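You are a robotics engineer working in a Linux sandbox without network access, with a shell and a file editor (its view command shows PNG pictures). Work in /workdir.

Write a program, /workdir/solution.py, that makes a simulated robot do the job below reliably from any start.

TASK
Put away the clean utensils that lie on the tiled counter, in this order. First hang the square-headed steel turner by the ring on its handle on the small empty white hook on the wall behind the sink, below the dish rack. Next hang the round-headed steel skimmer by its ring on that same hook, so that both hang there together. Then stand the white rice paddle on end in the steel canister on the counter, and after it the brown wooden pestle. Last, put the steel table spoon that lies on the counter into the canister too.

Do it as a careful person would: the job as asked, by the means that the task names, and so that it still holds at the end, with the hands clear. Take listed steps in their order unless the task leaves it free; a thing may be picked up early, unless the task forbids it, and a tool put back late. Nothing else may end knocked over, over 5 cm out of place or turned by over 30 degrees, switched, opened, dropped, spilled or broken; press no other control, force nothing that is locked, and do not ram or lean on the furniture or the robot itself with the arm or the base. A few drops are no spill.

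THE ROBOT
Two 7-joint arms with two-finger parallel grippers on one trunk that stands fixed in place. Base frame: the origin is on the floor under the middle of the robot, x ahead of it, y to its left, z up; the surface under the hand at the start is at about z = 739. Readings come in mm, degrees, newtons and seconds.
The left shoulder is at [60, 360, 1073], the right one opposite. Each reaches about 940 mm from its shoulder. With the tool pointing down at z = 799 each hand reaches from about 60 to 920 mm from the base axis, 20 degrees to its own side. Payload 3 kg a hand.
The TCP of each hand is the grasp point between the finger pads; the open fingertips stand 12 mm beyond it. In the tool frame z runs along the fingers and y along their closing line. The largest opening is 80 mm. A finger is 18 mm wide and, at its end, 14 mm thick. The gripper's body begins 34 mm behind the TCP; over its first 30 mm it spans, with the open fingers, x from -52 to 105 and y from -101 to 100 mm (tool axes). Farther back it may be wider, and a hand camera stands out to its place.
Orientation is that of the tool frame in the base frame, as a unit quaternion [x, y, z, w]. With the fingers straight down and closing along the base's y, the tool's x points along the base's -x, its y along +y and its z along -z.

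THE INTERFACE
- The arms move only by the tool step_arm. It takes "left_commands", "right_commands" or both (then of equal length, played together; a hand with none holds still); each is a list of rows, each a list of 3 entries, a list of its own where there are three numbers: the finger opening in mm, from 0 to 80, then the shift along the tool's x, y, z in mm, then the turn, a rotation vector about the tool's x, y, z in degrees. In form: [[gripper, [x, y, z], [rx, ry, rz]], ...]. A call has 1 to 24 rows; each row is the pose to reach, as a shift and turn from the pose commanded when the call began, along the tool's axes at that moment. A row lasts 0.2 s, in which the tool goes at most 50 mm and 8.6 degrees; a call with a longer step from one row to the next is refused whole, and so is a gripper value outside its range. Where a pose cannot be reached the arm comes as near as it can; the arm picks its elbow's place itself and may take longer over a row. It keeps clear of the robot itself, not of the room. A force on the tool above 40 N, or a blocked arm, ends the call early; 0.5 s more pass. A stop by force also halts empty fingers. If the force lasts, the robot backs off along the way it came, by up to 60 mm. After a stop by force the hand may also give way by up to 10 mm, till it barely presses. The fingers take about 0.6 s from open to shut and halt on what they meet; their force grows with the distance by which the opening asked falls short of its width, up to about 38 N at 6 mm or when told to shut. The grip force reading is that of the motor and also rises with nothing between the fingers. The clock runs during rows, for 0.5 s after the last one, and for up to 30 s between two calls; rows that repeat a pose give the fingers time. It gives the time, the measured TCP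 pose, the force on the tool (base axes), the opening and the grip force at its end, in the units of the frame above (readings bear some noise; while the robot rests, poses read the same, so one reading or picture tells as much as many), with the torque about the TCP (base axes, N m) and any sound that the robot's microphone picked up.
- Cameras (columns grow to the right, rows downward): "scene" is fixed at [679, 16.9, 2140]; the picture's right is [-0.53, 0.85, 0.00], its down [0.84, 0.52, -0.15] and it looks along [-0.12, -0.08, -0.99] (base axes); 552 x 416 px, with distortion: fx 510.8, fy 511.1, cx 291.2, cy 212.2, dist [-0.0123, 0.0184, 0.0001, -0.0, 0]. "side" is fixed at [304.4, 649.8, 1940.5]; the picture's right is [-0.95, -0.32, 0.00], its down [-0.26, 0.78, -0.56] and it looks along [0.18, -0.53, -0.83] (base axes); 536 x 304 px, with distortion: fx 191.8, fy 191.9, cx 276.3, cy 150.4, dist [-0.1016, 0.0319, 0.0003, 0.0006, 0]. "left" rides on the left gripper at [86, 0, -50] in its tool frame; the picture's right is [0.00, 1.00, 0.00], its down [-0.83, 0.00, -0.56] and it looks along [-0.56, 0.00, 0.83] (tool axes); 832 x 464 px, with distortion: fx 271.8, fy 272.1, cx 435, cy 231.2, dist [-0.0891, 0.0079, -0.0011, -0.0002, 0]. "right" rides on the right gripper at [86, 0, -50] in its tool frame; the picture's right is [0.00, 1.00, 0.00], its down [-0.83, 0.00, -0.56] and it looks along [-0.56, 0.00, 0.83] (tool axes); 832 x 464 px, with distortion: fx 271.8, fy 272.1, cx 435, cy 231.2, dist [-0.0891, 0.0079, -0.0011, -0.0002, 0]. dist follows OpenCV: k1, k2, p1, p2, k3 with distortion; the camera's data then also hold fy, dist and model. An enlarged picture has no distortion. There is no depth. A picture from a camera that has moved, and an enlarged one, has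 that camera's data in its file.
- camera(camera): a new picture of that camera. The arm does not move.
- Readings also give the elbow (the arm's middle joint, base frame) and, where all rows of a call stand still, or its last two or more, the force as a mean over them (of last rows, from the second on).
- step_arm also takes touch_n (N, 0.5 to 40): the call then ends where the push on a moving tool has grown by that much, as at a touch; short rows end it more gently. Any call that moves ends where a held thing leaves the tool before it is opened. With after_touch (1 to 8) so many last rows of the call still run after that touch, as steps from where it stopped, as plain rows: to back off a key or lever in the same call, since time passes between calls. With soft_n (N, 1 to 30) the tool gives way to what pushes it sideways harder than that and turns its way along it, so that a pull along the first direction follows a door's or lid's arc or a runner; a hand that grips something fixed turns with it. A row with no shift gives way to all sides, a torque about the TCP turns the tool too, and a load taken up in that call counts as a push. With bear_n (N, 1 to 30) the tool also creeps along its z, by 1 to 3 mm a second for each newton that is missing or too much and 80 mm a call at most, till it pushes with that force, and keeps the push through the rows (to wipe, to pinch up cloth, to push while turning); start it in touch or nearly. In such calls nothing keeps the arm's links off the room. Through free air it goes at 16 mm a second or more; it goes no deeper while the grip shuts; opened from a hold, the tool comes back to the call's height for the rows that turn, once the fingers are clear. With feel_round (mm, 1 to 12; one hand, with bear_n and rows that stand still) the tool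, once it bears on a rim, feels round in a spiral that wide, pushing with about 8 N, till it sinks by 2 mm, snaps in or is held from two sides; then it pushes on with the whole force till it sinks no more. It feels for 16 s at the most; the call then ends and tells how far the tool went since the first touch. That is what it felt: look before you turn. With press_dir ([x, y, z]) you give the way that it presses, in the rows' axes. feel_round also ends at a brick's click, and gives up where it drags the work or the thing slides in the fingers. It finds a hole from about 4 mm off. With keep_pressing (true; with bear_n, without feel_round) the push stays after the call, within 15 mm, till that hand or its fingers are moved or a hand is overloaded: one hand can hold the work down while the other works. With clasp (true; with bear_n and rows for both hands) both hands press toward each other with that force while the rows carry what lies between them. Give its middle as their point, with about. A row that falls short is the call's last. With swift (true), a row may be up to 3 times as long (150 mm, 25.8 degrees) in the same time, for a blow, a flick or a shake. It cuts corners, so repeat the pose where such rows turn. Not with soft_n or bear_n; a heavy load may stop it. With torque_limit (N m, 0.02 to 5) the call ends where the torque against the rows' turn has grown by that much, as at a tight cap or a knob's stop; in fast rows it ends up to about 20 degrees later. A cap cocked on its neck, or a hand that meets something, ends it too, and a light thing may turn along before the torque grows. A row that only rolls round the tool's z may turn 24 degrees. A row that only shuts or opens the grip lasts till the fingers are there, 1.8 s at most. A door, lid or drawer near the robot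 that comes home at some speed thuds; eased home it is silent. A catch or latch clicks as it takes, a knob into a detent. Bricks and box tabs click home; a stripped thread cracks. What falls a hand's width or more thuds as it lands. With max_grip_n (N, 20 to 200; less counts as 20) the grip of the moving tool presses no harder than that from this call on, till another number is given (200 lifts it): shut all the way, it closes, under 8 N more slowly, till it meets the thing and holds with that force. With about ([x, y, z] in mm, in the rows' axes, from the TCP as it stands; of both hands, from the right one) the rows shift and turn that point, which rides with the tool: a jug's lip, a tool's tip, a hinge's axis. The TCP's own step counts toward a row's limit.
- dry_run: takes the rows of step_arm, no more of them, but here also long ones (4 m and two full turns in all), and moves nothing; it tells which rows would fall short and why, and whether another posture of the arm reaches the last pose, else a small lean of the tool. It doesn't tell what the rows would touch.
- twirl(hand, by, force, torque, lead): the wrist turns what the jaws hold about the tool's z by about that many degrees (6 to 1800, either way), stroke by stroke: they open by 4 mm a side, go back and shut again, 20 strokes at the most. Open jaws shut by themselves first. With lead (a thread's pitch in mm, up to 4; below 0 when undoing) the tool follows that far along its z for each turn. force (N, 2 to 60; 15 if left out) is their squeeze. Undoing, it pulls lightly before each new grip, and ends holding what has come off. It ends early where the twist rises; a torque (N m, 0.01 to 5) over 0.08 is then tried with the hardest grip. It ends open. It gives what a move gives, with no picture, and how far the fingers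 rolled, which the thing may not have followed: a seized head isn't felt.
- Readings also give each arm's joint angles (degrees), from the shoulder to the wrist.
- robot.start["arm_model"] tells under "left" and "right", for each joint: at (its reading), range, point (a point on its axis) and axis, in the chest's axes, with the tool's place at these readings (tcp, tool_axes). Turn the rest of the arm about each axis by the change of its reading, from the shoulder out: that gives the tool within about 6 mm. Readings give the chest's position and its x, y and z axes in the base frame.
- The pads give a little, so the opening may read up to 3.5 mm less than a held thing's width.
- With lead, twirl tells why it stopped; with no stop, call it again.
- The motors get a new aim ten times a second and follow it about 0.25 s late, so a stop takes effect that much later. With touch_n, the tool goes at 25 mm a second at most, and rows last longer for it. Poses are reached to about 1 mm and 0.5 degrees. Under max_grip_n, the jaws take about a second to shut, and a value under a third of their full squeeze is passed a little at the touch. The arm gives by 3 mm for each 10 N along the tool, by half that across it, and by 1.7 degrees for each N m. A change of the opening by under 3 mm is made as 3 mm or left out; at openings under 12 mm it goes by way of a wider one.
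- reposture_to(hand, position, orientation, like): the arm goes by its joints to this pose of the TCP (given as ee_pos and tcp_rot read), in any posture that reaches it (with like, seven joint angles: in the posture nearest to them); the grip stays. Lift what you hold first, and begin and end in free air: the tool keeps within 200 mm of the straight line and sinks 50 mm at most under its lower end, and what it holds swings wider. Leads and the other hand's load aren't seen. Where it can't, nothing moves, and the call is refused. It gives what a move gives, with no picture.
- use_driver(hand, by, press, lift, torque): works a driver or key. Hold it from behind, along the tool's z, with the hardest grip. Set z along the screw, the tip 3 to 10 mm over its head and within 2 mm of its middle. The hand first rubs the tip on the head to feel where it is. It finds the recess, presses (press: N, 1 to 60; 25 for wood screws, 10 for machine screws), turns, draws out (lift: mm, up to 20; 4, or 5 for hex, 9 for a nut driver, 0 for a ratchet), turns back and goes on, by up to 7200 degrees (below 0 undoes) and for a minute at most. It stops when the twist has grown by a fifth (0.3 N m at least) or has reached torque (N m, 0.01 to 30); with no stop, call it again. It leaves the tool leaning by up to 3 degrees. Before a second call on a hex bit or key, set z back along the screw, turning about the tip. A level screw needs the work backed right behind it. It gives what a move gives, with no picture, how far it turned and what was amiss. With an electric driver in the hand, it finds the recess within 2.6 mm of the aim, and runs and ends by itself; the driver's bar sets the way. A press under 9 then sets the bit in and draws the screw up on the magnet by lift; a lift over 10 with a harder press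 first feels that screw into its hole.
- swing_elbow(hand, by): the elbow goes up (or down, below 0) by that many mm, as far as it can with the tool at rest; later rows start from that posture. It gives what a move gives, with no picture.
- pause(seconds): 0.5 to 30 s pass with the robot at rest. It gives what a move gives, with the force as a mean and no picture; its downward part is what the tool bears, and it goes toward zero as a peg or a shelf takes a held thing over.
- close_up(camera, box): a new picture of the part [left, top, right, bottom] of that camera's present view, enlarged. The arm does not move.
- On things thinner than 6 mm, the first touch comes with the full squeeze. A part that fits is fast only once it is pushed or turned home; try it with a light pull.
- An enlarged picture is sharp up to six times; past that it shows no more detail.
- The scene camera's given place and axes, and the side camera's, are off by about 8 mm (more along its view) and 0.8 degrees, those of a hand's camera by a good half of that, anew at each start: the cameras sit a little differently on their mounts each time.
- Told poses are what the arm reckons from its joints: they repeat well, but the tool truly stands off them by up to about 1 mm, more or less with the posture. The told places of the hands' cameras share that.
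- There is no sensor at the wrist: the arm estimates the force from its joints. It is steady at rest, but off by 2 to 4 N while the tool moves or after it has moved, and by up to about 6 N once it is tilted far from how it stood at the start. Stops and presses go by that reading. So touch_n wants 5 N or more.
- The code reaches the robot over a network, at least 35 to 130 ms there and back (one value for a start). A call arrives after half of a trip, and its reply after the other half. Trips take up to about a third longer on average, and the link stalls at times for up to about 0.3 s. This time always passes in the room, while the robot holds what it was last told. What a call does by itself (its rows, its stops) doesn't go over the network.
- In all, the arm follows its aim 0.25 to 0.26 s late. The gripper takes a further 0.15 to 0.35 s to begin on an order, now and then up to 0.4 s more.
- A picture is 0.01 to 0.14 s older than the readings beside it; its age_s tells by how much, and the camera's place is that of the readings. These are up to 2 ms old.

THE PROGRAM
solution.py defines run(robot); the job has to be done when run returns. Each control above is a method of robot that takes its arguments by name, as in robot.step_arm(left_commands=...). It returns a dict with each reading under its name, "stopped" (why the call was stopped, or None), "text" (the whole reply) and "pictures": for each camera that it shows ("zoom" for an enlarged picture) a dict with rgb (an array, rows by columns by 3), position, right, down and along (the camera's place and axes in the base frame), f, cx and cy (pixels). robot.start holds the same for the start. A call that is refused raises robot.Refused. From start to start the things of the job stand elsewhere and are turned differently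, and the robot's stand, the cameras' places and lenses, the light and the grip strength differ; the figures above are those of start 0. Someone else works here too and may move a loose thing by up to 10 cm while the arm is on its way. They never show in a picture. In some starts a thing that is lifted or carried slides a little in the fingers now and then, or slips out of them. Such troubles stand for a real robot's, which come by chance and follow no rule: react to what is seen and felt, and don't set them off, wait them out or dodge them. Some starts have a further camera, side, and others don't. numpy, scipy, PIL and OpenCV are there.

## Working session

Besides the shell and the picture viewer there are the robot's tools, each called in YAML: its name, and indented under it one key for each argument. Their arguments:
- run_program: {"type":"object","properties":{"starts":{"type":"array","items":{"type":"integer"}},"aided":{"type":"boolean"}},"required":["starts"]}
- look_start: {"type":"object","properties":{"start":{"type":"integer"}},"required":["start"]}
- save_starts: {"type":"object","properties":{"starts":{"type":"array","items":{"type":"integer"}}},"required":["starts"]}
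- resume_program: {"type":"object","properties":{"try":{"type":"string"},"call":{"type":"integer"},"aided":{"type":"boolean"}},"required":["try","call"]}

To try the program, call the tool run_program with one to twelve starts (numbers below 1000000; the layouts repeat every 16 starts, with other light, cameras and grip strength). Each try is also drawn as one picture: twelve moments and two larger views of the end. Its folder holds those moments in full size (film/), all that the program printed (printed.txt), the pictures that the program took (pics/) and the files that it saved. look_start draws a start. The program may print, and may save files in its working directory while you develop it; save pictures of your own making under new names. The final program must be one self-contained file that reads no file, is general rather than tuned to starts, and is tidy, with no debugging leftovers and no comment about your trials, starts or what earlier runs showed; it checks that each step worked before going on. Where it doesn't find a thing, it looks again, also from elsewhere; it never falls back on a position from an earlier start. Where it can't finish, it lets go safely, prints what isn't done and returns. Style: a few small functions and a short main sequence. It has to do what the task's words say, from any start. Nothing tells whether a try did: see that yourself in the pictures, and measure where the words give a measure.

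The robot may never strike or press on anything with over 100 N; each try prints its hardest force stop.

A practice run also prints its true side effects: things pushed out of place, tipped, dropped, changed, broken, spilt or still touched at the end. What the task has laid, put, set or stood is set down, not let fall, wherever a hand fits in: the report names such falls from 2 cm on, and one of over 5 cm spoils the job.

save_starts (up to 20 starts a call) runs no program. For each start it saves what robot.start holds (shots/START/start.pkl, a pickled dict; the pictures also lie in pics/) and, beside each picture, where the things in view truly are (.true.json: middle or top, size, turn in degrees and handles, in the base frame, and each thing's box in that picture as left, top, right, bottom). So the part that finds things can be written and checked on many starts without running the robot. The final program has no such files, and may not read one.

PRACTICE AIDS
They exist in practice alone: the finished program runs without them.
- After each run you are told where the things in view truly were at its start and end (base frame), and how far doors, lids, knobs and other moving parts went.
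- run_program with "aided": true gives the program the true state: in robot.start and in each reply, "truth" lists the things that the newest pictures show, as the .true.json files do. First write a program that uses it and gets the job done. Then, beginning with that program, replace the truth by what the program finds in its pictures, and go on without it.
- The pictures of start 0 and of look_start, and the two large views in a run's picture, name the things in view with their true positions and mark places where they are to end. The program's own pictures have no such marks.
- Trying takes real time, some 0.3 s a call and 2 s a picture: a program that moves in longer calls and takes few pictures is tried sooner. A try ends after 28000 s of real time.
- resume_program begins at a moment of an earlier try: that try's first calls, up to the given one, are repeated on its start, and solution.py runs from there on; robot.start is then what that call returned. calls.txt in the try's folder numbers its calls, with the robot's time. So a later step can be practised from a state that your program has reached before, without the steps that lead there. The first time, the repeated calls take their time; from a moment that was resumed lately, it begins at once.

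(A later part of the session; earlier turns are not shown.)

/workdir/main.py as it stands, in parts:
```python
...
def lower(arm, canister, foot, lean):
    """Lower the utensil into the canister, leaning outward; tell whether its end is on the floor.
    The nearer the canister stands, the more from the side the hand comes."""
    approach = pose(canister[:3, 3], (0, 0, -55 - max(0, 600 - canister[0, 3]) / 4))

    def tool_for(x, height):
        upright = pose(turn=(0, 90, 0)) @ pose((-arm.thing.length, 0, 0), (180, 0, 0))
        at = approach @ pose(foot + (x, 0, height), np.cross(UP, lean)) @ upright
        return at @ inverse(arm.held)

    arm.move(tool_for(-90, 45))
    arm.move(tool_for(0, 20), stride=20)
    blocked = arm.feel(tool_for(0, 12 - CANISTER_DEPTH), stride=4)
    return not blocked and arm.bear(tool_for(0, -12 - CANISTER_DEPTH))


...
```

run_program:
  starts: [68,74,76,79,67,72]
  aided: true

```text
start 68: the program ran to its end; ended at 572 s after 295 calls; force stops 0; side effects: none; picture: runs/021_start68/film.png
truly, at the start (base frame, mm): steel turner middle [461.0, -30.0, 741.0], turned -90.0 degrees; steel skimmer middle [463.0, 100.0, 741.0], turned -90.0 degrees; rice paddle middle [360.0, 225.0, 744.0], turned -139.0 degrees; rack pot top [606.0, 210.0, 743.0], turned 99.0 degrees; pestle middle [543.0, 413.0, 759.0], turned -90.0 degrees; table spoon middle [403.0, 541.0, 741.0], turned 43.0 degrees; steel canister middle [606.0, 210.0, 802.0], turned 99.0 degrees; rice bowl middle [660.0, -185.0, 1379.0], turned -90.0 degrees; rice bowl middle [660.0, -249.0, 1379.0], turned -90.0 degrees; rice bowl middle [660.0, -313.0, 1379.0], turned -90.0 degrees; steel dipper middle [752.0, 212.0, 1262.0], turned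 0.0 degrees; rice bowl middle [660.0, -377.0, 1379.0], turned -90.0 degrees; hand towel middle [766.0, 485.0, 1158.0], its own corners [[751.0, 550.0, 1059.0], [764.0, 418.0, 1107.0], [775.0, 428.0, 1069.0], [785.0, 546.0, 1107.0]], 17% lying open; small cup middle [620.0, -442.0, 1353.0], turned 110.0 degrees; towel loop middle [766.0, 122.0, 1381.0], turned -90.0 degrees; rice bowl middle [665.0, -265.0, 1606.0], turned -90.0 degrees
truly, at the end (base frame, mm): steel turner middle [779.0, -455.0, 1057.0], turned 96.0 degrees; steel skimmer middle [771.0, -454.0, 1054.0], turned 100.0 degrees; rice paddle middle [632.0, 171.0, 833.0], turned 135.0 degrees; rack pot top [606.0, 210.0, 743.0], turned 99.0 degrees; pestle middle [627.0, 209.0, 829.0], turned -46.0 degrees; table spoon middle [599.0, 185.0, 807.0], turned 137.0 degrees; steel canister middle [606.0, 210.0, 802.0], turned 99.0 degrees; kitchen tap spout middle [686.0, -260.0, 976.0], turned to 0.0 degrees (shut -45.0, open 25.0); hand towel middle [766.0, 485.0, 1158.0], its own corners [[751.0, 550.0, 1059.0], [764.0, 418.0, 1107.0], [775.0, 428.0, 1069.0], [785.0, 546.0, 1107.0]], 17% lying open; bag of garlic middle [689.0, 672.0, 1160.0], turned -90.0 degrees; small cup middle [620.0, -442.0, 1353.0], turned 110.0 degrees; plastic colander middle [671.0, 581.0, 774.0], turned -93.0 degrees; rice bowl middle [660.0, -313.0, 1379.0], turned -90.0 degrees; rice bowl middle [660.0, -249.0, 1379.0], turned -90.0 degrees; steel dipper middle [752.0, 212.0, 1262.0], turned 0.0 degrees; rice bowl middle [660.0, -377.0, 1379.0], turned -90.0 degrees
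truly, parts that move: kitchen tap spout turns from -45 (shut) to 25 (open) degrees: 0 at the start, 0 to 0 on the way, 0 at the end; kitchen tap lever turns from 0 (shut) to 50 (open) degrees: 0 at the start, 0 to 0 on the way, 0 at the end
All five utensils are put away.

start 74: the program ran to its end; ended at 815 s after 407 calls; force stops 0; side effects: none; picture: runs/021_start74/film.png
truly, at the start (base frame, mm): steel turner middle [561.0, -30.0, 741.0], turned -90.0 degrees; white hook top [871.0, -454.0, 1175.0], turned -90.0 degrees; steel skimmer middle [563.0, 100.0, 741.0], turned -90.0 degrees; rice paddle middle [451.0, 376.0, 744.0], turned 94.0 degrees; rack pot top [574.0, 214.0, 743.0], turned 18.0 degrees; pestle middle [643.0, 413.0, 759.0], turned -90.0 degrees; table spoon middle [492.0, 574.0, 741.0], turned 35.0 degrees; steel canister middle [574.0, 214.0, 802.0], turned 18.0 degrees; rice bowl middle [760.0, -185.0, 1379.0], turned -90.0 degrees; rice bowl middle [760.0, -249.0, 1379.0], turned -90.0 degrees; rice bowl middle [760.0, -313.0, 1379.0], turned -90.0 degrees; steel dipper middle [852.0, 212.0, 1262.0], turned 0.0 degrees; hand towel middle [866.0, 485.0, 1158.0], its own corners [[851.0, 550.0, 1059.0], [864.0, 418.0, 1107.0], [875.0, 428.0, 1069.0], [885.0, 546.0, 1107.0]], 17% lying open; rice bowl middle [760.0, -377.0, 1379.0], turned -90.0 degrees; small cup middle [720.0, -442.0, 1353.0], turned 110.0 degrees; bag of garlic middle [789.0, 672.0, 1160.0], turned -90.0 degrees
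truly, at the end (base frame, mm): steel turner middle [879.0, -454.0, 1056.0], turned 100.0 degrees; white hook top [871.0, -454.0, 1175.0], turned -90.0 degrees; steel skimmer middle [869.0, -454.0, 1054.0], turned 100.0 degrees; rice paddle middle [596.0, 172.0, 833.0], turned 117.0 degrees; rack pot top [574.0, 214.0, 743.0], turned 18.0 degrees; pestle middle [596.0, 210.0, 829.0], turned -39.0 degrees; table spoon middle [562.0, 195.0, 805.0], turned 124.0 degrees; steel canister middle [574.0, 214.0, 802.0], turned 18.0 degrees; bag of garlic middle [789.0, 672.0, 1160.0], turned -90.0 degrees; hand towel middle [866.0, 485.0, 1158.0], its own corners [[851.0, 550.0, 1059.0], [864.0, 418.0, 1107.0], [875.0, 428.0, 1069.0], [885.0, 546.0, 1107.0]], 17% lying open; plastic colander middle [766.0, 570.0, 774.0], turned -90.0 degrees; steel dipper middle [852.0, 212.0, 1262.0], turned 0.0 degrees; kitchen tap spout middle [786.0, -260.0, 976.0], turned to 0.0 degrees (shut -45.0, open 25.0); small cup middle [720.0, -442.0, 1353.0], turned 110.0 degrees
truly, parts that move: kitchen tap spout turns from -45 (shut) to 25 (open) degrees: 0 at the start, 0 to 0 on the way, 0 at the end; kitchen tap lever turns from 0 (shut) to 50 (open) degrees: 0 at the start, 0 to 0 on the way, 0 at the end
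Trying again: something is in the way of the rice paddle
Trying again: the rice paddle did not go into the canister
All five utensils are put away.

start 76: the program ran to its end; ended at 734 s after 403 calls; force stops 0; side effects: none; picture: runs/021_start76/film.png
truly, at the start (base frame, mm): steel turner middle [511.0, -30.0, 741.0], turned -90.0 degrees; white hook top [821.0, -454.0, 1175.0], turned -90.0 degrees; steel skimmer middle [513.0, 100.0, 741.0], turned -90.0 degrees; rice paddle middle [460.0, 260.0, 744.0], turned -90.0 degrees; rack pot top [630.0, 215.0, 743.0], turned 67.0 degrees; pestle middle [593.0, 412.0, 759.0], turned -90.0 degrees; table spoon middle [403.0, 497.0, 741.0], turned 41.0 degrees; steel canister middle [630.0, 215.0, 802.0], turned 67.0 degrees; rice bowl middle [710.0, -185.0, 1379.0], turned -90.0 degrees; rice bowl middle [710.0, -249.0, 1379.0], turned -90.0 degrees; rice bowl middle [710.0, -313.0, 1379.0], turned -90.0 degrees; steel dipper middle [802.0, 212.0, 1262.0], turned 0.0 degrees; hand towel middle [816.0, 485.0, 1158.0], its own corners [[801.0, 549.0, 1059.0], [814.0, 417.0, 1107.0], [825.0, 428.0, 1069.0], [835.0, 545.0, 1107.0]], 17% lying open; rice bowl middle [710.0, -377.0, 1379.0], turned -90.0 degrees; small cup middle [670.0, -443.0, 1353.0], turned 110.0 degrees; hand towel middle [812.0, 119.0, 1187.0], its own corners [[789.0, 165.0, 1139.0], [806.0, 54.0, 1051.0], [816.0, 122.0, 1367.0], [832.0, 164.0, 1130.0]], 19% lying open
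truly, at the end (base frame, mm): steel turner middle [831.0, -454.0, 1057.0], turned 100.0 degrees; white hook top [821.0, -454.0, 1175.0], turned -90.0 degrees; steel skimmer middle [816.0, -454.0, 1054.0], turned 101.0 degrees; rice paddle middle [657.0, 175.0, 834.0], turned 129.0 degrees; rack pot top [630.0, 215.0, 743.0], turned 67.0 degrees; pestle middle [650.0, 212.0, 828.0], turned -27.0 degrees; table spoon middle [591.0, 216.0, 822.0], turned -13.0 degrees; steel canister middle [630.0, 215.0, 802.0], turned 67.0 degrees; bag of garlic middle [739.0, 672.0, 1160.0], turned -90.0 degrees; hand towel middle [816.0, 485.0, 1158.0], its own corners [[801.0, 549.0, 1059.0], [814.0, 417.0, 1107.0], [825.0, 428.0, 1069.0], [835.0, 545.0, 1107.0]], 17% lying open; kitchen tap spout middle [736.0, -260.0, 976.0], turned to 0.0 degrees (shut -45.0, open 25.0); plastic colander middle [717.0, 570.0, 774.0], turned -90.0 degrees; steel dipper middle [802.0, 212.0, 1262.0], turned 0.0 degrees; small cup middle [670.0, -443.0, 1353.0], turned 110.0 degrees; rice bowl middle [710.0, -313.0, 1379.0], turned -90.0 degrees; rice bowl middle [710.0, -249.0, 1379.0], turned -90.0 degrees
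truly, parts that move: kitchen tap spout turns from -45 (shut) to 25 (open) degrees: 0 at the start, 0 to 0 on the way, 0 at the end; kitchen tap lever turns from 0 (shut) to 50 (open) degrees: 0 at the start, 0 to 0 on the way, 0 at the end; infrared hob dial turns from 0 (shut) to 180 (open) degrees: 0 at the start, 0 to 0 on the way, 0 at the end
Trying again: the turner is not in the hand
Trying again: the rice paddle is not in the hand
All five utensils are put away.

start 79: the program ran to its end; ended at 571 s after 298 calls; force stops 0; side effects: none; picture: runs/021_start79/film.png
truly, at the start (base frame, mm): steel turner middle [511.0, -80.0, 741.0], turned -90.0 degrees; white hook top [821.0, -504.0, 1175.0], turned -90.0 degrees; steel skimmer middle [513.0, 50.0, 741.0], turned -90.0 degrees; rice paddle middle [431.0, 183.0, 744.0], turned 154.0 degrees; rack pot top [633.0, 191.0, 743.0], turned 70.0 degrees; pestle middle [593.0, 363.0, 759.0], turned -90.0 degrees; table spoon middle [466.0, 473.0, 741.0], turned 12.0 degrees; steel canister middle [633.0, 191.0, 802.0], turned 70.0 degrees; rice bowl middle [710.0, -235.0, 1379.0], turned -90.0 degrees; rice bowl middle [710.0, -299.0, 1379.0], turned -90.0 degrees; rice bowl middle [710.0, -363.0, 1379.0], turned -90.0 degrees; steel dipper middle [802.0, 162.0, 1262.0], turned 0.0 degrees; towel loop middle [816.0, 72.0, 1381.0], turned -90.0 degrees; tea cup middle [750.0, -223.0, 1603.0], turned -90.0 degrees; rice bowl middle [715.0, -315.0, 1606.0], turned -90.0 degrees; small cup middle [670.0, -492.0, 1353.0], turned 110.0 degrees
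truly, at the end (base frame, mm): steel turner middle [832.0, -504.0, 1057.0], turned 94.0 degrees; white hook top [821.0, -504.0, 1175.0], turned -90.0 degrees; steel skimmer middle [819.0, -505.0, 1054.0], turned 99.0 degrees; rice paddle middle [663.0, 155.0, 834.0], turned 134.0 degrees; pestle middle [654.0, 189.0, 829.0], turned -27.0 degrees; table spoon middle [629.0, 168.0, 806.0], turned 138.0 degrees; steel canister middle [633.0, 191.0, 802.0], turned 70.0 degrees; bag of garlic middle [739.0, 622.0, 1160.0], turned -90.0 degrees; hand towel middle [816.0, 435.0, 1158.0], its own corners [[801.0, 500.0, 1059.0], [814.0, 368.0, 1107.0], [825.0, 378.0, 1069.0], [835.0, 496.0, 1107.0]], 17% lying open; kitchen tap spout middle [736.0, -310.0, 976.0], turned to 0.0 degrees (shut -45.0, open 25.0); plastic colander middle [716.0, 520.0, 774.0], turned -90.0 degrees; steel dipper middle [802.0, 162.0, 1262.0], turned 0.0 degrees; rice bowl middle [710.0, -299.0, 1379.0], turned -90.0 degrees; rice bowl middle [710.0, -235.0, 1379.0], turned -90.0 degrees; small cup middle [670.0, -492.0, 1353.0], turned 110.0 degrees; rice bowl middle [710.0, -363.0, 1379.0], turned -90.0 degrees
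truly, parts that move: kitchen tap spout turns from -45 (shut) to 25 (open) degrees: 0 at the start, 0 to 0 on the way, 0 at the end; kitchen tap lever turns from 0 (shut) to 50 (open) degrees: 0 at the start, 0 to 0 on the way, 0 at the end
All five utensils are put away.

start 67: the program ran to its end; ended at 576 s after 296 calls; force stops 0; side effects: none; picture: runs/021_start67/film.png
truly, at the start (base frame, mm): steel turner middle [561.0, 20.0, 741.0], turned -90.0 degrees; white hook top [871.0, -404.0, 1175.0], turned -90.0 degrees; steel skimmer middle [563.0, 150.0, 741.0], turned -90.0 degrees; rice paddle middle [491.0, 290.0, 744.0], turned 168.0 degrees; pestle middle [643.0, 462.0, 759.0], turned -90.0 degrees; table spoon middle [439.0, 568.0, 741.0], turned 106.0 degrees; steel canister middle [711.0, 307.0, 802.0], turned -81.0 degrees; rice bowl middle [760.0, -135.0, 1379.0], turned -90.0 degrees; rice bowl middle [760.0, -199.0, 1379.0], turned -90.0 degrees; rice bowl middle [760.0, -263.0, 1379.0], turned -90.0 degrees; rice bowl middle [760.0, -327.0, 1379.0], turned -90.0 degrees; small cup middle [720.0, -393.0, 1353.0], turned 110.0 degrees; steel dipper middle [852.0, 262.0, 1262.0], turned 0.0 degrees; rice bowl middle [765.0, -215.0, 1606.0], turned -90.0 degrees; tea cup middle [800.0, -123.0, 1603.0], turned -90.0 degrees; towel loop middle [866.0, 172.0, 1381.0], turned -90.0 degrees
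truly, at the end (base frame, mm): steel turner middle [879.0, -404.0, 1056.0], turned 99.0 degrees; steel skimmer middle [865.0, -405.0, 1054.0], turned 102.0 degrees; rice paddle middle [740.0, 269.0, 834.0], turned 137.0 degrees; rack pot top [711.0, 307.0, 743.0], turned -81.0 degrees; pestle middle [731.0, 303.0, 829.0], turned -19.0 degrees; table spoon middle [706.0, 283.0, 807.0], turned 138.0 degrees; steel canister middle [711.0, 307.0, 802.0], turned -81.0 degrees; bag of garlic middle [789.0, 722.0, 1160.0], turned -90.0 degrees; hand towel middle [866.0, 535.0, 1158.0], its own corners [[851.0, 599.0, 1059.0], [864.0, 467.0, 1107.0], [875.0, 478.0, 1069.0], [885.0, 595.0, 1107.0]], 17% lying open; plastic colander middle [767.0, 620.0, 774.0], turned -90.0 degrees; steel dipper middle [852.0, 262.0, 1262.0], turned 0.0 degrees; kitchen tap spout middle [786.0, -210.0, 976.0], turned to 0.0 degrees (shut -45.0, open 25.0); small cup middle [720.0, -393.0, 1353.0], turned 110.0 degrees
truly, parts that move: kitchen tap spout turns from -45 (shut) to 25 (open) degrees: 0 at the start, 0 to 0 on the way, 0 at the end; kitchen tap lever turns from 0 (shut) to 50 (open) degrees: 0 at the start, 0 to 0 on the way, 0 at the end
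All five utensils are put away.

start 72: the program ran to its end; ended at 589 s after 334 calls; force stops 0; side effects: none; picture: runs/021_start72/film.png
truly, at the start (base frame, mm): steel turner middle [511.0, -80.0, 741.0], turned -90.0 degrees; white hook top [821.0, -504.0, 1175.0], turned -90.0 degrees; steel skimmer middle [513.0, 50.0, 741.0], turned -90.0 degrees; rice paddle middle [400.0, 180.0, 744.0], turned -57.0 degrees; rack pot top [645.0, 174.0, 743.0], turned 137.0 degrees; pestle middle [593.0, 363.0, 759.0], turned -90.0 degrees; table spoon middle [406.0, 605.0, 741.0], turned 34.0 degrees; steel canister middle [645.0, 174.0, 802.0], turned 137.0 degrees; rice bowl middle [710.0, -235.0, 1379.0], turned -90.0 degrees; hand towel middle [816.0, 435.0, 1158.0], its own corners [[801.0, 500.0, 1059.0], [814.0, 368.0, 1107.0], [825.0, 378.0, 1069.0], [835.0, 496.0, 1107.0]], 17% lying open; steel dipper middle [802.0, 162.0, 1262.0], turned 0.0 degrees; rice bowl middle [710.0, -299.0, 1379.0], turned -90.0 degrees; rice bowl middle [710.0, -363.0, 1379.0], turned -90.0 degrees; bag of garlic middle [739.0, 622.0, 1160.0], turned -90.0 degrees; towel loop middle [816.0, 72.0, 1381.0], turned -90.0 degrees; hand towel middle [812.0, 69.0, 1187.0], its own corners [[789.0, 115.0, 1139.0], [806.0, 4.0, 1051.0], [816.0, 72.0, 1367.0], [832.0, 114.0, 1130.0]], 19% lying open
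truly, at the end (base frame, mm): steel turner middle [831.0, -504.0, 1057.0], turned 99.0 degrees; white hook top [821.0, -504.0, 1175.0], turned -90.0 degrees; steel skimmer middle [820.0, -504.0, 1054.0], turned 100.0 degrees; rice paddle middle [674.0, 137.0, 833.0], turned 126.0 degrees; rack pot top [645.0, 174.0, 743.0], turned 137.0 degrees; pestle middle [668.0, 174.0, 829.0], turned -37.0 degrees; table spoon middle [624.0, 147.0, 814.0], turned 105.0 degrees; steel canister middle [645.0, 174.0, 802.0], turned 137.0 degrees; bag of garlic middle [739.0, 622.0, 1160.0], turned -90.0 degrees; hand towel middle [816.0, 435.0, 1158.0], its own corners [[801.0, 500.0, 1059.0], [814.0, 368.0, 1107.0], [825.0, 378.0, 1069.0], [835.0, 496.0, 1107.0]], 17% lying open; kitchen tap spout middle [736.0, -310.0, 976.0], turned to 0.0 degrees (shut -45.0, open 25.0); plastic colander middle [716.0, 520.0, 774.0], turned -90.0 degrees; steel dipper middle [802.0, 162.0, 1262.0], turned 0.0 degrees; rice bowl middle [710.0, -299.0, 1379.0], turned -90.0 degrees; rice bowl middle [710.0, -235.0, 1379.0], turned -90.0 degrees; small cup middle [670.0, -492.0, 1353.0], turned 110.0 degrees
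truly, parts that move: kitchen tap spout turns from -45 (shut) to 25 (open) degrees: 0 at the start, 0 to 0 on the way, 0 at the end; kitchen tap lever turns from 0 (shut) to 50 (open) degrees: 0 at the start, 0 to 0 on the way, 0 at the end
All five utensils are put away.
```

```bash
cd /workdir && cat lg.sh; grep -n "@@" runs/021_*/log.txt | cut -c1-260 | head -20; grep -n "TROUBLE\|REFUSED" runs/021_*/log.txt
```

```text
#!/bin/bash
# lg.sh run start [from] [to]
sed -e 's/stopped in row \([0-9]*\) ([a-z]* hand): /STOP\1 /' -e 's/the force on the tool changed by as much as was asked.*/touch/' -e 's/; the commanded.*one//' -e 's/, / /g' -e 's/  */ /g' runs/*$1_start$2/log.txt | cut -c1-190 | sed -n "${3:-1},${4:-\$}p"
runs/021_start76/log.txt:41:  73.2 #52 r fetch>take>trip (477.4 -30.2 875.2 | y-0.2) p32 [-29, 68, 76, 106, -42, 83, 65] F [0.8, 0.1, 0.1] gap 0.0 stopped in row 4 (right hand): the held thing left the tool; the commanded pose is now the measured one TRUE [ -3
runs/021_start74/log.txt:165: 355.9 !! TROUBLE something is in the way of the rice paddle
runs/021_start74/log.txt:243: 536.4 !! TROUBLE the rice paddle did not go into the canister
runs/021_start76/log.txt:44:  76.3 !! TROUBLE the turner is not in the hand
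runs/021_start76/log.txt:192: 382.9 !! TROUBLE the rice paddle is not in the hand
```

```bash
cd /workdir && ./lg.sh 021 74 140 275
```

```text
 320.7 #156 r hangs>turn_to_wall>move (559.8 -453.7 1109.2 | y-170.1) p110 [-122 58 97 152 135 48 -23] F [1.5 -3.5 -5.5] gap 79.9 
 322.3 #157 r hangs>move (704.4 -453.9 1018.2 | y-170.0) p110 [-86 62 72 126 130 55 -24] F [0.1 -3.2 -4.4] gap 79.9 
 322.3 like hangs skimmer v159 (867.3 -453.6 1168.8 | -8.6 89.0 8.5) [0.95 0.87] 0.89 TRUE [ 0.2 -0.4 0.2] tilt 0/89 age 0
 322.3 like hangs turner v159 (881.7 -456.9 1164.5 | -8.7 86.5 10.4) [0.95] 0.95 TRUE [-4.8 2. -8.2] tilt 1/87 age 0
 328.1 #160 r hangs>trip (516.4 -248.9 1080.5 | y-89.6) p58 [-112 29 112 139 39 56 69] F [0.9 -1.4 -0.7] gap 79.9 
 333.1 #161 r hangs>trip (551.8 -3.3 1059.8 | y0.1) p0 [-89 -21 118 105 20 66 23] F [-0.4 -0.9 1.0] gap 79.9 
 335.7 #162 r go_home (399.6 -299.5 1099.7 | y-0.1) p-0 [-114 56 135 147 -36 81 44] F [0.3 -0.3 -0.4] gap 79.9 
 336.9 #163 r go_home (400.3 -300.0 1100.1 | y-0.1) p-0 [-98 72 128 145 -48 95 56] F [-0.8 0.5 2.2] gap 79.9 
 337.7 #164 l fetch>go_home (550.8 446.4 1059.9 | y0.1) p0 [-5 -8 -5 129 -1 59 -9] F [-1.7 -1.0 -1.6] gap 79.9 
 337.7 like survey>spot>is_utensil paddle v166 (457.1 281.3 747.0 | 0.0 0.0 93.6) [0.98 0.91] 0.93 TRUE [-0.1 0.1 -3. ] tilt 0/-0 age 0
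 337.7 like survey>spot>is_utensil pestle v167 (562.0 391.6 762.5 | -0.3 2.6 14.8) [0.99 0.99] 0.99 TRUE [-2.2 -0. 0.3] tilt 92/3 age 0
 337.7 like survey>spot>is_utensil spoon v168 (426.0 528.1 740.5 | 1.0 -3.1 34.9) [0.89 0.91] 0.90 TRUE [ 0.3 -0.1 -4. ] tilt 3/-3 age 0
 337.7 like survey>spot>is_mouth canister v165 (573.3 214.7 864.0 | 0.0 0.0 0.0) [0.98 0.89] 0.91 TRUE [ 0.7 -0.7 0.5] tilt 0/-0 age 0
 339.4 #169 l fetch>look_for>move (550.9 446.4 1059.9 | y0.1) p0 [-5 -8 -5 129 -1 59 -9] F [-1.8 -1.0 -1.6] gap 79.9 
 339.4 like look_for>spot>is_utensil paddle v171 (457.1 281.3 747.0 | 0.0 0.0 93.6) [0.98 0.91] 0.93 TRUE [-0.1 0.1 -3. ] tilt 0/-0 age 0
 340.5 #172 l fetch>look_for>trip (550.9 446.4 1059.9 | y0.1) p0 [-5 -8 -5 129 -1 59 -9] F [-1.8 -1.0 -1.6] gap 79.9 
 340.5 dry ok
 344.6 #174 l fetch>take>move (451.9 371.3 816.7 | y93.4) p-0 [-7 8 5 157 -3 15 94] F [-0.5 -1.3 -0.1] gap 79.9 
 344.6 like fetch>take>grasp paddle v175 (455.6 281.0 747.0 | 0.0 0.0 93.6) [0.98 0.81] 0.85 TRUE [ 0.1 -1.3 -3. ] tilt 0/-0 age 0
 346.1 #176 l take>grasp>move (449.8 370.6 797.2 | y93.4) p-0 [-6 12 4 157 -5 11 95] F [-0.6 -2.5 -0.8] gap 38.2 
 349.5 #177 l take>grasp>feel (450.3 371.0 759.8 | y93.4) p-0 [-4 20 1 155 -6 5 96] F [0.2 -1.3 0.9] gap 38.2 STOP13 touch
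 350.3 #178 l take>grasp>feel (450.2 371.2 759.6 | y93.9) p0 [-4 20 1 155 -6 5 96] F [-1.1 -0.6 2.6] gap 38.2 
 352.6 #179 l grasp>bear>feel (450.5 371.1 756.0 | y93.9) p0 [-4 21 1 154 -6 5 96] F [-0.9 -0.4 0.5] gap 38.2 STOP9 touch
 355.2 #180 l grasp>bear>feel (450.3 370.8 755.6 | y93.4) p-0 [-4 21 1 154 -6 5 96] F [-0.3 -0.5 0.8] gap 38.2 STOP8 touch
 355.9 #181 l grasp>bear>move (450.2 370.8 755.7 | y93.4) p-0 [-4 21 1 154 -6 5 96] F [0.0 -0.8 -0.8] gap 38.2 
 355.9 !! TROUBLE something is in the way of the rice paddle
 361.3 #182 l fetch>take>trip (457.3 377.0 876.5 | y87.2) p0 [-7 -3 4 157 1 25 84] F [-1.2 -1.0 -2.0] gap 38.2 
 364.5 #183 l fetch>take>trip (548.9 447.8 1060.2 | y-0.3) p-0 [-4 -8 -6 130 -1 58 -10] F [-1.9 -0.4 0.2] gap 38.2 
 365.9 #184 l fetch>go_home (550.2 447.8 1059.9 | y0.2) p0 [-4 -8 -6 129 -1 59 -9] F [-2.0 -1.0 -0.1] gap 79.9 
 365.9 like survey>spot>is_utensil paddle v186 (435.4 258.9 747.0 | 0.0 0.0 87.3) [0.15 0.05] 0.08 TRUE [-73.8 -0.6 -3. ] tilt 0/-0 age 0
 365.9 like survey>spot>is_utensil paddle v187 (420.4 186.5 747.0 | 0.0 0.0 80.0) [0.97 0.92] 0.93 TRUE [-0.1 -0.1 -3. ] tilt 0/-0 age 0
 365.9 like survey>spot>is_utensil pestle v188 (561.2 391.1 762.5 | -0.3 2.6 14.8) [0.99 0.99] 0.99 TRUE [-1.2 0.3 0.3] tilt 92/3 age 0
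 365.9 like survey>spot>is_utensil spoon v189 (426.1 527.9 740.5 | 1.0 -3.1 34.8) [0.9 0.88] 0.89 TRUE [ 0.3 0.1 -4. ] tilt 3/-3 age 0
 365.9 like survey>spot>is_mouth canister v185 (573.1 214.7 864.0 | 0.0 0.0 0.0) [0.98 0.91] 0.93 TRUE [ 0.9 -0.7 0.5] tilt 0/-0 age 0
 368.0 #190 l fetch>look_for>move (550.2 447.8 1059.9 | y0.2) p0 [-4 -8 -6 129 -1 59 -9] F [-1.9 -1.1 -0.2] gap 79.9 
 368.0 like look_for>spot>is_utensil paddle v192 (420.5 186.6 747.0 | 0.0 0.0 80.0) [0.97 0.92] 0.93 TRUE [-0.1 -0.1 -3. ] tilt 0/-0 age 0
 369.1 #193 l fetch>look_for>trip (550.2 447.7 1059.9 | y0.2) p0 [-4 -8 -6 129 -1 59 -9] F [-2.0 -1.1 -0.1] gap 79.9 
 369.1 dry ok
 374.6 #195 l fetch>take>move (423.7 199.5 819.0 | y-112.1) p40 [20 15 15 145 -61 51 -25] F [-2.2 -3.1 1.6] gap 79.9 
 374.6 like fetch>take>grasp paddle v196 (419.3 184.8 747.0 | 0.0 0.0 80.1) [0.92 0.89] 0.90 TRUE [ 1.9 -1. -3. ] tilt 0/-0 age 0
 376.2 #197 l take>grasp>move (422.2 198.1 799.0 | y-112.0) p40 [21 18 14 144 -63 50 -22] F [-0.8 -4.5 0.6] gap 37.8 
 379.6 #198 l take>grasp>feel (421.7 198.3 760.1 | y-112.0) p40 [22 25 13 141 -68 49 -16] F [-1.0 -5.1 -1.0] gap 37.8 
 382.8 #199 l grasp>bear>feel (422.4 197.5 754.0 | y-112.0) p40 [22 26 12 141 -68 49 -16] F [-0.7 -5.4 0.0] gap 37.8 STOP13 touch
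 385.1 #200 l grasp>bear>feel (420.8 198.3 753.8 | y-111.7) p40 [22 27 13 141 -68 50 -16] F [-0.4 -5.7 -0.1] gap 37.4 STOP9 touch
 387.6 #201 l grasp>bear>feel (421.9 198.1 753.8 | y-112.0) p40 [22 26 12 141 -68 49 -16] F [-0.5 -4.3 -0.4] gap 37.4 STOP9 touch
 388.3 #202 l grasp>bear>move (421.9 198.1 753.8 | y-112.0) p40 [22 26 12 141 -68 49 -16] F [-0.3 -4.2 -0.8] gap 37.4 
 389.7 #203 l take>grasp>grip (421.9 199.1 754.3 | y-111.9) p40 [22 26 12 141 -68 49 -16] F [0.2 -4.4 -0.1] gap 10.8 
 389.7 like take>grasp>measure_hold paddle v205 (419.6 191.8 748.0 | -2.3 3.9 69.5) [0.66 0.57] 0.59 TRUE [-3.5 -1.4 3.7] tilt 20/4 age 0
 389.7 hold change (6.9 -0.7 1.0 | -0.0 3.9 1.4)
 395.6 #206 l fetch>take>trip (421.9 199.3 779.5 | y-111.9) p40 [21 22 14 143 -65 50 -19] F [-0.2 -4.8 -0.1] gap 10.8 TRUE [-3.7 -1.4 3. ] tilt 20/4 age 0
 401.0 #207 l fetch>take>trip (504.3 357.8 989.1 | y-41.1) p14 [3 -5 1 136 -10 61 -32] F [-1.0 -1.6 -3.5] gap 10.8 TRUE [-3.7 -1.9 2.5] tilt 30/29 age 0
 403.2 #208 l fetch>take>trip (550.5 447.5 1060.0 | y-0.1) p0 [-4 -8 -6 129 -1 59 -9] F [-1.4 -3.0 -1.1] gap 10.8 TRUE [-4.1 -1.7 2.6] tilt 41/44 age 0
 404.0 #209 l look_into_canister>look_for>move (551.0 446.7 1060.2 | y-0.1) p0 [-4 -8 -6 129 -1 59 -9] F [-1.4 -3.2 -1.1] gap 10.8 TRUE [-3.6 -1.5 2.8] tilt 41/44 age 0
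 404.0 like look_for>spot>is_mouth canister v210 (573.3 214.6 864.0 | 0.0 0.0 0.0) [0.98 0.88] 0.91 TRUE [ 0.7 -0.6 0.5] tilt 0/-0 age 0
 405.0 #211 l look_into_canister>look_for>trip (550.6 447.3 1059.9 | y-0.1) p0 [-4 -8 -6 129 -1 59 -9] F [-1.2 -3.1 -1.1] gap 10.8 TRUE [-4.1 -1.9 2.7] tilt 41/44 age 0
 405.0 mouth change [0.266 0.094 0.018]
 405.0 like stand>measure_hold paddle v214 (556.7 447.8 1056.3 | 66.8 0.0 -166.8) [0.89 0.6 ] 0.67 TRUE [-9.3 -0.7 2.6] tilt 41/44 age 0
 405.0 hold change (5.3 0.0 -0.0 | 0.0 -0.1 -0.8)
 409.2 #215 l stand>lower>move (552.5 253.9 1096.1 | y-61.8) p-37 [24 -18 -17 141 40 40 -83] F [1.4 1.9 -1.6] gap 10.8 TRUE [-8.7 -1.1 2. ] tilt 75/81 age 0
 410.8 #216 l stand>lower>move (594.6 173.7 1071.0 | y-61.6) p-37 [30 -6 -13 133 47 34 -82] F [1.7 0.3 -0.4] gap 10.8 TRUE [-8.9 -0.6 1.3] tilt 75/81 age 0
 416.1 #217 l stand>lower>feel (594.9 173.9 977.5 | y-61.7) p-37 [30 4 -12 134 65 28 -100] F [1.7 1.0 0.6] gap 10.8 TRUE [-9.3 -1.7 1.8] tilt 75/81 age 0
 418.5 #218 l stand>lower>feel (594.8 174.0 941.9 | y-61.7) p-37 [29 9 -11 133 73 27 -107] F [1.2 -0.4 0.1] gap 10.8 TRUE [-8.9 -1.8 1.6] tilt 75/81 age 0
 423.9 #219 l lower>bear>feel (594.7 173.9 926.1 | y-61.7) p-37 [29 11 -11 133 76 27 -111] F [-0.9 -0.5 0.8] gap 10.8 TRUE [-8.7 -1.9 1.6] tilt 76/81 age 0
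 426.7 #220 l lower>bear>feel (595.0 174.3 917.8 | y-61.7) p-37 [28 12 -10 132 78 27 -112] F [-0.1 0.6 -1.3] gap 10.8 TRUE [-9.1 -1.4 1.5] tilt 76/81 age 0
 427.5 #221 l lower>bear>move (594.9 174.3 917.8 | y-61.6) p-37 [28 12 -10 132 78 27 -112] F [-0.3 0.8 -1.4] gap 10.8 TRUE [-9.1 -1.4 1.3] tilt 76/81 age 0
 432.9 #222 l stand>trip (594.9 174.2 933.1 | y-61.7) p-37 [29 10 -11 133 75 27 -109] F [-0.6 1.4 -0.3] gap 10.8 TRUE [-8.8 -1.6 1.5] tilt 76/81 age 0
 438.2 #223 l stand>trip (594.8 174.8 989.1 | y-61.8) p-37 [29 3 -12 134 63 29 -98] F [0.8 0.2 -1.0] gap 10.8 TRUE [-8.7 -1.6 1.7] tilt 76/81 age 0
 443.6 #224 l stand>trip (568.8 221.7 1085.9 | y-61.8) p-37 [24 -13 -14 138 44 37 -83] F [-0.8 1.3 -2.0] gap 10.8 TRUE [-8.9 -1.7 1.8] tilt 76/81 age 0
 447.6 #225 l stand>trip (551.3 447.5 1060.4 | y0.0) p-0 [-6 -8 -4 129 -1 58 -10] F [-0.4 -0.7 -1.8] gap 10.8 TRUE [-8.5 -1.6 1.8] tilt 42/44 age 0
 448.4 #226 l look_into_canister>look_for>move (552.0 446.5 1060.3 | y-0.1) p0 [-6 -7 -4 129 -1 59 -10] F [0.1 0.5 -2.1] gap 10.8 TRUE [-8.1 -1.7 1.7] tilt 42/44 age 0
 448.4 like look_for>spot>is_mouth canister v227 (573.6 214.4 864.0 | 0.0 0.0 0.0) [0.98 0.89] 0.91 TRUE [ 0.4 -0.4 0.5] tilt 0/-0 age 0
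 449.4 #228 l look_into_canister>look_for>trip (551.4 447.5 1059.9 | y-0.1) p0 [-6 -7 -4 129 -1 59 -10] F [-0.2 0.6 -2.4] gap 10.8 TRUE [-8.8 -1.7 1.5] tilt 42/44 age 0
 449.4 mouth change [0.0 0.0 0.0]
 449.4 like stand>measure_hold paddle v231 (557.2 447.6 1056.0 | -67.5 -0.2 166.5) [0.87 0.58] 0.65 TRUE [-9.3 -0.9 2.4] tilt 42/44 age 0
 449.4 hold change (0.5 0.4 0.0 | -0.0 0.6 -0.8)
 453.5 #232 l stand>lower>move (507.9 250.8 1095.7 | y-61.8) p-40 [34 -30 -24 153 33 29 -80] F [1.1 0.2 0.1] gap 10.8 TRUE [-10.1 -1.4 2.3] tilt 80/81 age 0
 455.1 #233 l stand>lower>move (550.8 171.6 1071.4 | y-62.1) p-40 [46 -15 -25 144 46 22 -84] F [0.7 1.0 1.0] gap 10.8 TRUE [-9.5 -1.1 2. ] tilt 80/81 age 0
 460.5 #234 l stand>lower>feel (550.9 171.3 976.7 | y-62.2) p-40 [53 -2 -31 142 78 20 -114] F [-0.1 1.0 -0.7] gap 10.8 TRUE [-9.2 -1. 2. ] tilt 80/81 age 0
 462.9 #235 l stand>lower>feel (550.7 171.2 942.6 | y-62.2) p-40 [52 4 -30 141 89 22 -124] F [2.1 -0.1 -1.1] gap 10.8 TRUE [-9.3 -1.3 2. ] tilt 80/81 age 0
 468.2 #236 l lower>bear>feel (550.5 171.0 925.5 | y-61.8) p-40 [52 6 -30 140 94 22 -128] F [0.9 -0.4 -1.0] gap 10.8 TRUE [-9.3 -1.6 2.1] tilt 81/81 age 0
 471.0 #237 l lower>bear>feel (550.7 171.5 917.9 | y-61.8) p-40 [52 8 -30 140 96 23 -130] F [0.4 0.4 -1.4] gap 10.8 TRUE [-9. -1.1 1.7] tilt 81/81 age 0
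 471.8 #238 l lower>bear>move (550.7 171.5 918.0 | y-61.8) p-40 [52 8 -30 140 96 23 -130] F [0.4 0.4 -1.4] gap 10.8 TRUE [-9.9 -1.2 1.8] tilt 81/81 age 0
 477.2 #239 l stand>trip (551.1 171.6 933.7 | y-61.8) p-40 [52 5 -30 140 92 22 -126] F [0.6 -0.2 -1.3] gap 10.8 TRUE [-9.2 -0.8 1.8] tilt 81/81 age 0
 482.6 #240 l stand>trip (551.0 171.3 988.1 | y-62.4) p-40 [51 -4 -29 143 74 19 -110] F [0.4 -0.1 -2.5] gap 10.8 TRUE [-9.8 -1.1 2.2] tilt 81/81 age 0
 488.0 #241 l stand>trip (525.6 219.6 1086.2 | y-61.8) p-40 [39 -24 -24 150 38 25 -81] F [0.1 -1.4 -1.4] gap 10.8 TRUE [-9.6 -1.6 2.7] tilt 81/81 age 0
 492.0 #242 l stand>trip (550.9 447.7 1059.5 | y-0.2) p-0 [-4 -8 -5 129 -1 58 -10] F [0.5 -1.6 -1.6] gap 10.8 TRUE [-9.2 -1.4 2.3] tilt 43/45 age 0
 492.8 #243 l look_into_canister>look_for>move (551.1 447.0 1059.6 | y-0.2) p0 [-4 -8 -6 129 -1 59 -10] F [0.5 -1.0 -1.6] gap 10.8 TRUE [-9.7 -1.4 2.4] tilt 42/44 age 0
 492.8 like look_for>spot>is_mouth canister v244 (573.0 214.6 864.0 | 0.0 0.0 0.0) [0.98 0.88] 0.91 TRUE [ 1. -0.6 0.5] tilt 0/-0 age 0
 493.8 #245 l look_into_canister>look_for>trip (551.1 447.1 1059.6 | y-0.2) p0 [-4 -8 -6 129 -1 59 -10] F [0.6 -1.0 -1.8] gap 10.8 TRUE [-9.7 -1.3 2.6] tilt 42/44 age 0
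 493.8 mouth change [0.0 0.0 0.0]
 493.8 like stand>measure_hold paddle v248 (554.2 447.3 1053.2 | -70.6 -0.1 164.8) [0.86 0.63] 0.69 TRUE [-13.4 -0.8 5.5] tilt 42/46 age 0
 493.8 hold change (3.6 -0.1 0.1 | 0.0 2.1 -0.3)
 497.9 #249 l stand>lower>move (578.9 289.0 1100.0 | y-61.3) p-38 [15 -10 -16 132 43 54 -84] F [0.4 0.7 -1.9] gap 10.8 TRUE [-12.7 -0.9 5. ] tilt 74/81 age 0
 499.5 #250 l stand>lower>move (621.7 209.8 1075.0 | y-61.1) p-38 [19 -1 -11 125 48 47 -82] F [0.3 0.6 0.9] gap 10.8 TRUE [-13.8 -1.2 5.2] tilt 74/81 age 0
 504.9 #251 l stand>lower>feel (621.6 209.6 980.7 | y-61.2) p-38 [19 8 -9 128 60 40 -95] F [2.4 1.8 -1.4] gap 10.8 TRUE [-13.1 -1.1 4.5] tilt 74/81 age 0
 507.3 #252 l stand>lower>feel (621.8 209.8 945.7 | y-61.2) p-38 [18 12 -8 128 64 39 -100] F [0.9 0.8 0.2] gap 10.8 TRUE [-13.1 -1.3 5.3] tilt 74/81 age 0
 512.7 #253 l lower>bear>feel (621.7 209.7 929.7 | y-61.1) p-38 [18 14 -8 127 66 38 -102] F [0.9 1.3 -1.6] gap 10.8 TRUE [-13.1 -1.3 5.2] tilt 74/81 age 0
 515.4 #254 l lower>bear>feel (622.3 209.4 921.7 | y-61.5) p-38 [18 15 -8 127 67 38 -103] F [0.8 1.7 -1.7] gap 10.8 TRUE [-13. -1.1 4.8] tilt 74/81 age 0
 516.2 #255 l lower>bear>move (622.2 209.4 921.8 | y-61.5) p-38 [18 15 -8 127 67 38 -103] F [0.8 1.8 -1.7] gap 10.8 TRUE [-12.9 -1.2 4.7] tilt 74/81 age 0
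 521.6 #256 l stand>trip (621.8 209.9 937.7 | y-61.5) p-38 [18 13 -8 127 65 39 -101] F [1.2 1.8 -2.4] gap 10.8 TRUE [-13.1 -1.6 4.9] tilt 74/81 age 0
 527.0 #257 l stand>trip (621.8 209.5 992.1 | y-61.5) p-38 [18 7 -9 127 58 42 -93] F [2.6 1.4 -3.5] gap 10.8 TRUE [-13.7 -1.3 4.4] tilt 74/81 age 0
 532.4 #258 l stand>trip (596.0 257.6 1088.8 | y-61.6) p-38 [15 -7 -12 129 46 51 -84] F [1.2 -0.1 -2.8] gap 10.8 TRUE [-13.9 -0.9 4.9] tilt 74/81 age 0
 536.4 #259 l stand>trip (550.7 447.7 1059.7 | y-0.2) p-0 [-6 -8 -4 129 -1 58 -10] F [0.0 0.8 -1.3] gap 10.8 TRUE [-13.6 -1. 5.5] tilt 43/47 age 0
 536.4 !! TROUBLE the rice paddle did not go into the canister
 536.4 dry ok
 536.4 dry ok
 542.4 #262 l fetch>lay_down>move (457.7 392.3 871.7 | y-129.4) p38 [-3 -2 1 158 -96 28 -41] F [-1.3 -0.9 -0.8] gap 10.8 TRUE [-12.8 -1.9 5. ] tilt 22/8 age 0
 543.6 #263 l fetch>lay_down>move (453.5 389.2 819.5 | y-135.1) p40 [-3 8 2 155 -116 30 -24] F [-2.9 -3.7 -0.4] gap 10.8 TRUE [-12.4 -1.4 5.5] tilt 23/6 age 0
 548.1 #264 l fetch>lay_down>feel (454.0 390.3 760.6 | y-135.1) p40 [-2 21 3 150 -125 35 -13] F [-0.2 -3.1 -0.1] gap 10.8 TRUE [-12.1 -1.8 5.5] tilt 23/6 age 0
 550.5 #265 l lay_down>bear>feel (454.0 389.7 754.7 | y-135.1) p40 [-2 22 3 149 -125 35 -12] F [-0.8 -4.0 0.9] gap 10.8 TRUE [-11.9 -1.5 8. ] tilt 24/7 age 0
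 551.3 #266 l lay_down>bear>move (454.2 389.7 755.5 | y-135.1) p40 [-3 22 3 150 -125 35 -12] F [-0.9 -3.3 0.4] gap 10.8 TRUE [-12. -1.3 7.2] tilt 24/7 age 0
 552.5 #267 l lay_down>let_go>grip (454.2 389.8 755.6 | y-135.0) p40 [-3 22 3 150 -125 35 -12] F [-0.9 -3.3 0.7] gap 37.4 
 557.9 #268 l fetch>lay_down>trip (454.0 389.7 798.3 | y-135.0) p40 [-2 13 2 153 -120 32 -19] F [0.0 -4.3 0.2] gap 37.4 
 563.3 #269 l fetch>lay_down>trip (508.4 422.3 974.4 | y-59.1) p17 [-2 -4 -1 138 -19 56 -50] F [-1.1 -3.2 0.4] gap 37.4 
 566.0 #270 l fetch>lay_down>trip (551.1 447.8 1059.1 | y-0.0) p0 [-6 -8 -4 129 -1 58 -9] F [-0.1 -1.2 -4.2] gap 37.4 
 567.3 #271 l fetch>go_home (550.8 446.8 1060.1 | y-0.1) p0 [-6 -8 -4 129 -1 59 -10] F [-0.3 -1.2 -3.9] gap 79.6 
 567.3 like survey>spot>is_utensil paddle v273 (448.9 379.6 747.0 | 0.0 0.0 43.5) [0.98 0.96] 0.96 TRUE [ 0.1 -0.2 -3. ] tilt 0/-0 age 0
 567.3 like survey>spot>is_utensil pestle v274 (560.7 390.8 762.5 | -0.3 2.6 14.7) [0.99 0.99] 0.99 TRUE [-0.7 0.5 0.4] tilt 92/3 age 0
 567.3 like survey>spot>is_utensil spoon v275 (426.0 527.8 740.5 | 1.0 -3.1 34.8) [0.91 0.85] 0.87 TRUE [ 0.4 0.3 -4. ] tilt 3/-3 age 0
 567.3 like survey>spot>is_mouth canister v272 (573.1 214.5 864.0 | 0.0 0.0 0.0) [0.98 0.89] 0.91 TRUE [ 0.9 -0.5 0.5] tilt 0/-0 age 0
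 569.4 #276 l fetch>look_for>move (550.8 446.8 1060.0 | y-0.1) p0 [-6 -8 -4 129 -1 59 -10] F [-0.2 -1.3 -3.9] gap 79.6 
 569.4 like look_for>spot>is_utensil paddle v278 (448.9 379.6 747.0 | 0.0 0.0 43.5) [0.98 0.95] 0.96 TRUE [ 0.1 -0.2 -3. ] tilt 0/-0 age 0
 570.5 #279 l fetch>look_for>trip (550.8 446.8 1060.0 | y-0.1) p0 [-6 -8 -4 129 -1 59 -10] F [-0.3 -1.3 -4.1] gap 79.6 
 570.5 dry ok
 576.0 #281 l fetch>take>move (466.4 392.6 878.9 | y-126.1) p37 [-3 -2 1 156 -88 28 -46] F [-0.7 -3.1 0.5] gap 79.6 
 577.4 #282 l fetch>take>move (459.0 388.1 819.4 | y-136.2) p40 [-2 9 1 154 -118 30 -24] F [-0.9 -2.9 0.1] gap 79.6 
 577.4 like fetch>take>grasp paddle v283 (447.4 378.0 747.0 | 0.0 0.0 43.5) [0.94 0.9 ] 0.91 TRUE [ 2.3 0. -3. ] tilt 0/-0 age 0
 579.1 #284 l take>grasp>move (458.0 386.6 798.8 | y-136.5) p40 [-2 13 2 153 -121 31 -19] F [-2.7 -4.1 -0.2] gap 37.8 
 582.3 #285 l take>grasp>feel (458.2 387.7 759.3 | y-136.5) p40 [-2 21 3 149 -126 35 -13] F [-2.0 -5.0 -0.9] gap 37.8 
 585.5 #286 l grasp>bear>feel (458.2 387.7 753.8 | y-136.5) p40 [-2 22 3 149 -127 35 -12] F [-2.2 -4.6 -0.9] gap 37.8 STOP13 touch
 587.4 #287 l grasp>bear>feel (456.9 387.1 754.0 | y-136.5) p40 [-2 22 3 149 -126 34 -12] F [-1.6 -5.1 -0.6] gap 37.8 STOP7 touch
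 588.2 #288 l grasp>bear>move (457.0 387.1 754.0 | y-136.5) p40 [-2 22 3 149 -126 34 -12] F [-1.6 -5.2 -0.5] gap 37.8 
 589.8 #289 l take>grasp>grip (457.0 387.1 754.0 | y-136.5) p40 [-2 22 3 149 -126 34 -12] F [-1.9 -5.1 -0.5] gap 11.2 
 589.8 like take>grasp>measure_hold paddle v291 (448.7 378.5 747.2 | -0.5 1.0 43.4) [0.67 0.9 ] 0.73 TRUE [ 1.8 0. -1.5] tilt 0/1 age 0
 589.8 hold change (1.3 -0.5 0.2 | 0.0 0.7 -0.1)
 595.6 #292 l fetch>take>trip (457.5 386.9 798.4 | y-136.5) p40 [-2 13 2 153 -120 32 -20] F [-1.6 -3.9 0.7] gap 11.2 TRUE [ 1.5 0.5 -1.8] tilt 1/0 age 0
```

```bash
cd /workdir && sed -i 's/arm.bear(tool_for(0, -12 - CANISTER_DEPTH))/arm.bear(tool_for(0, -22 - CANISTER_DEPTH))/' main.py && grep -n "CANISTER_DEPTH" main.py && cp main.py solution.py && python3 -c "import solution"
```

```text
172:CANISTER_DEPTH = 121.0
853:    blocked = arm.feel(tool_for(0, 12 - CANISTER_DEPTH), stride=4)
854:    return not blocked and arm.bear(tool_for(0, -22 - CANISTER_DEPTH))
```

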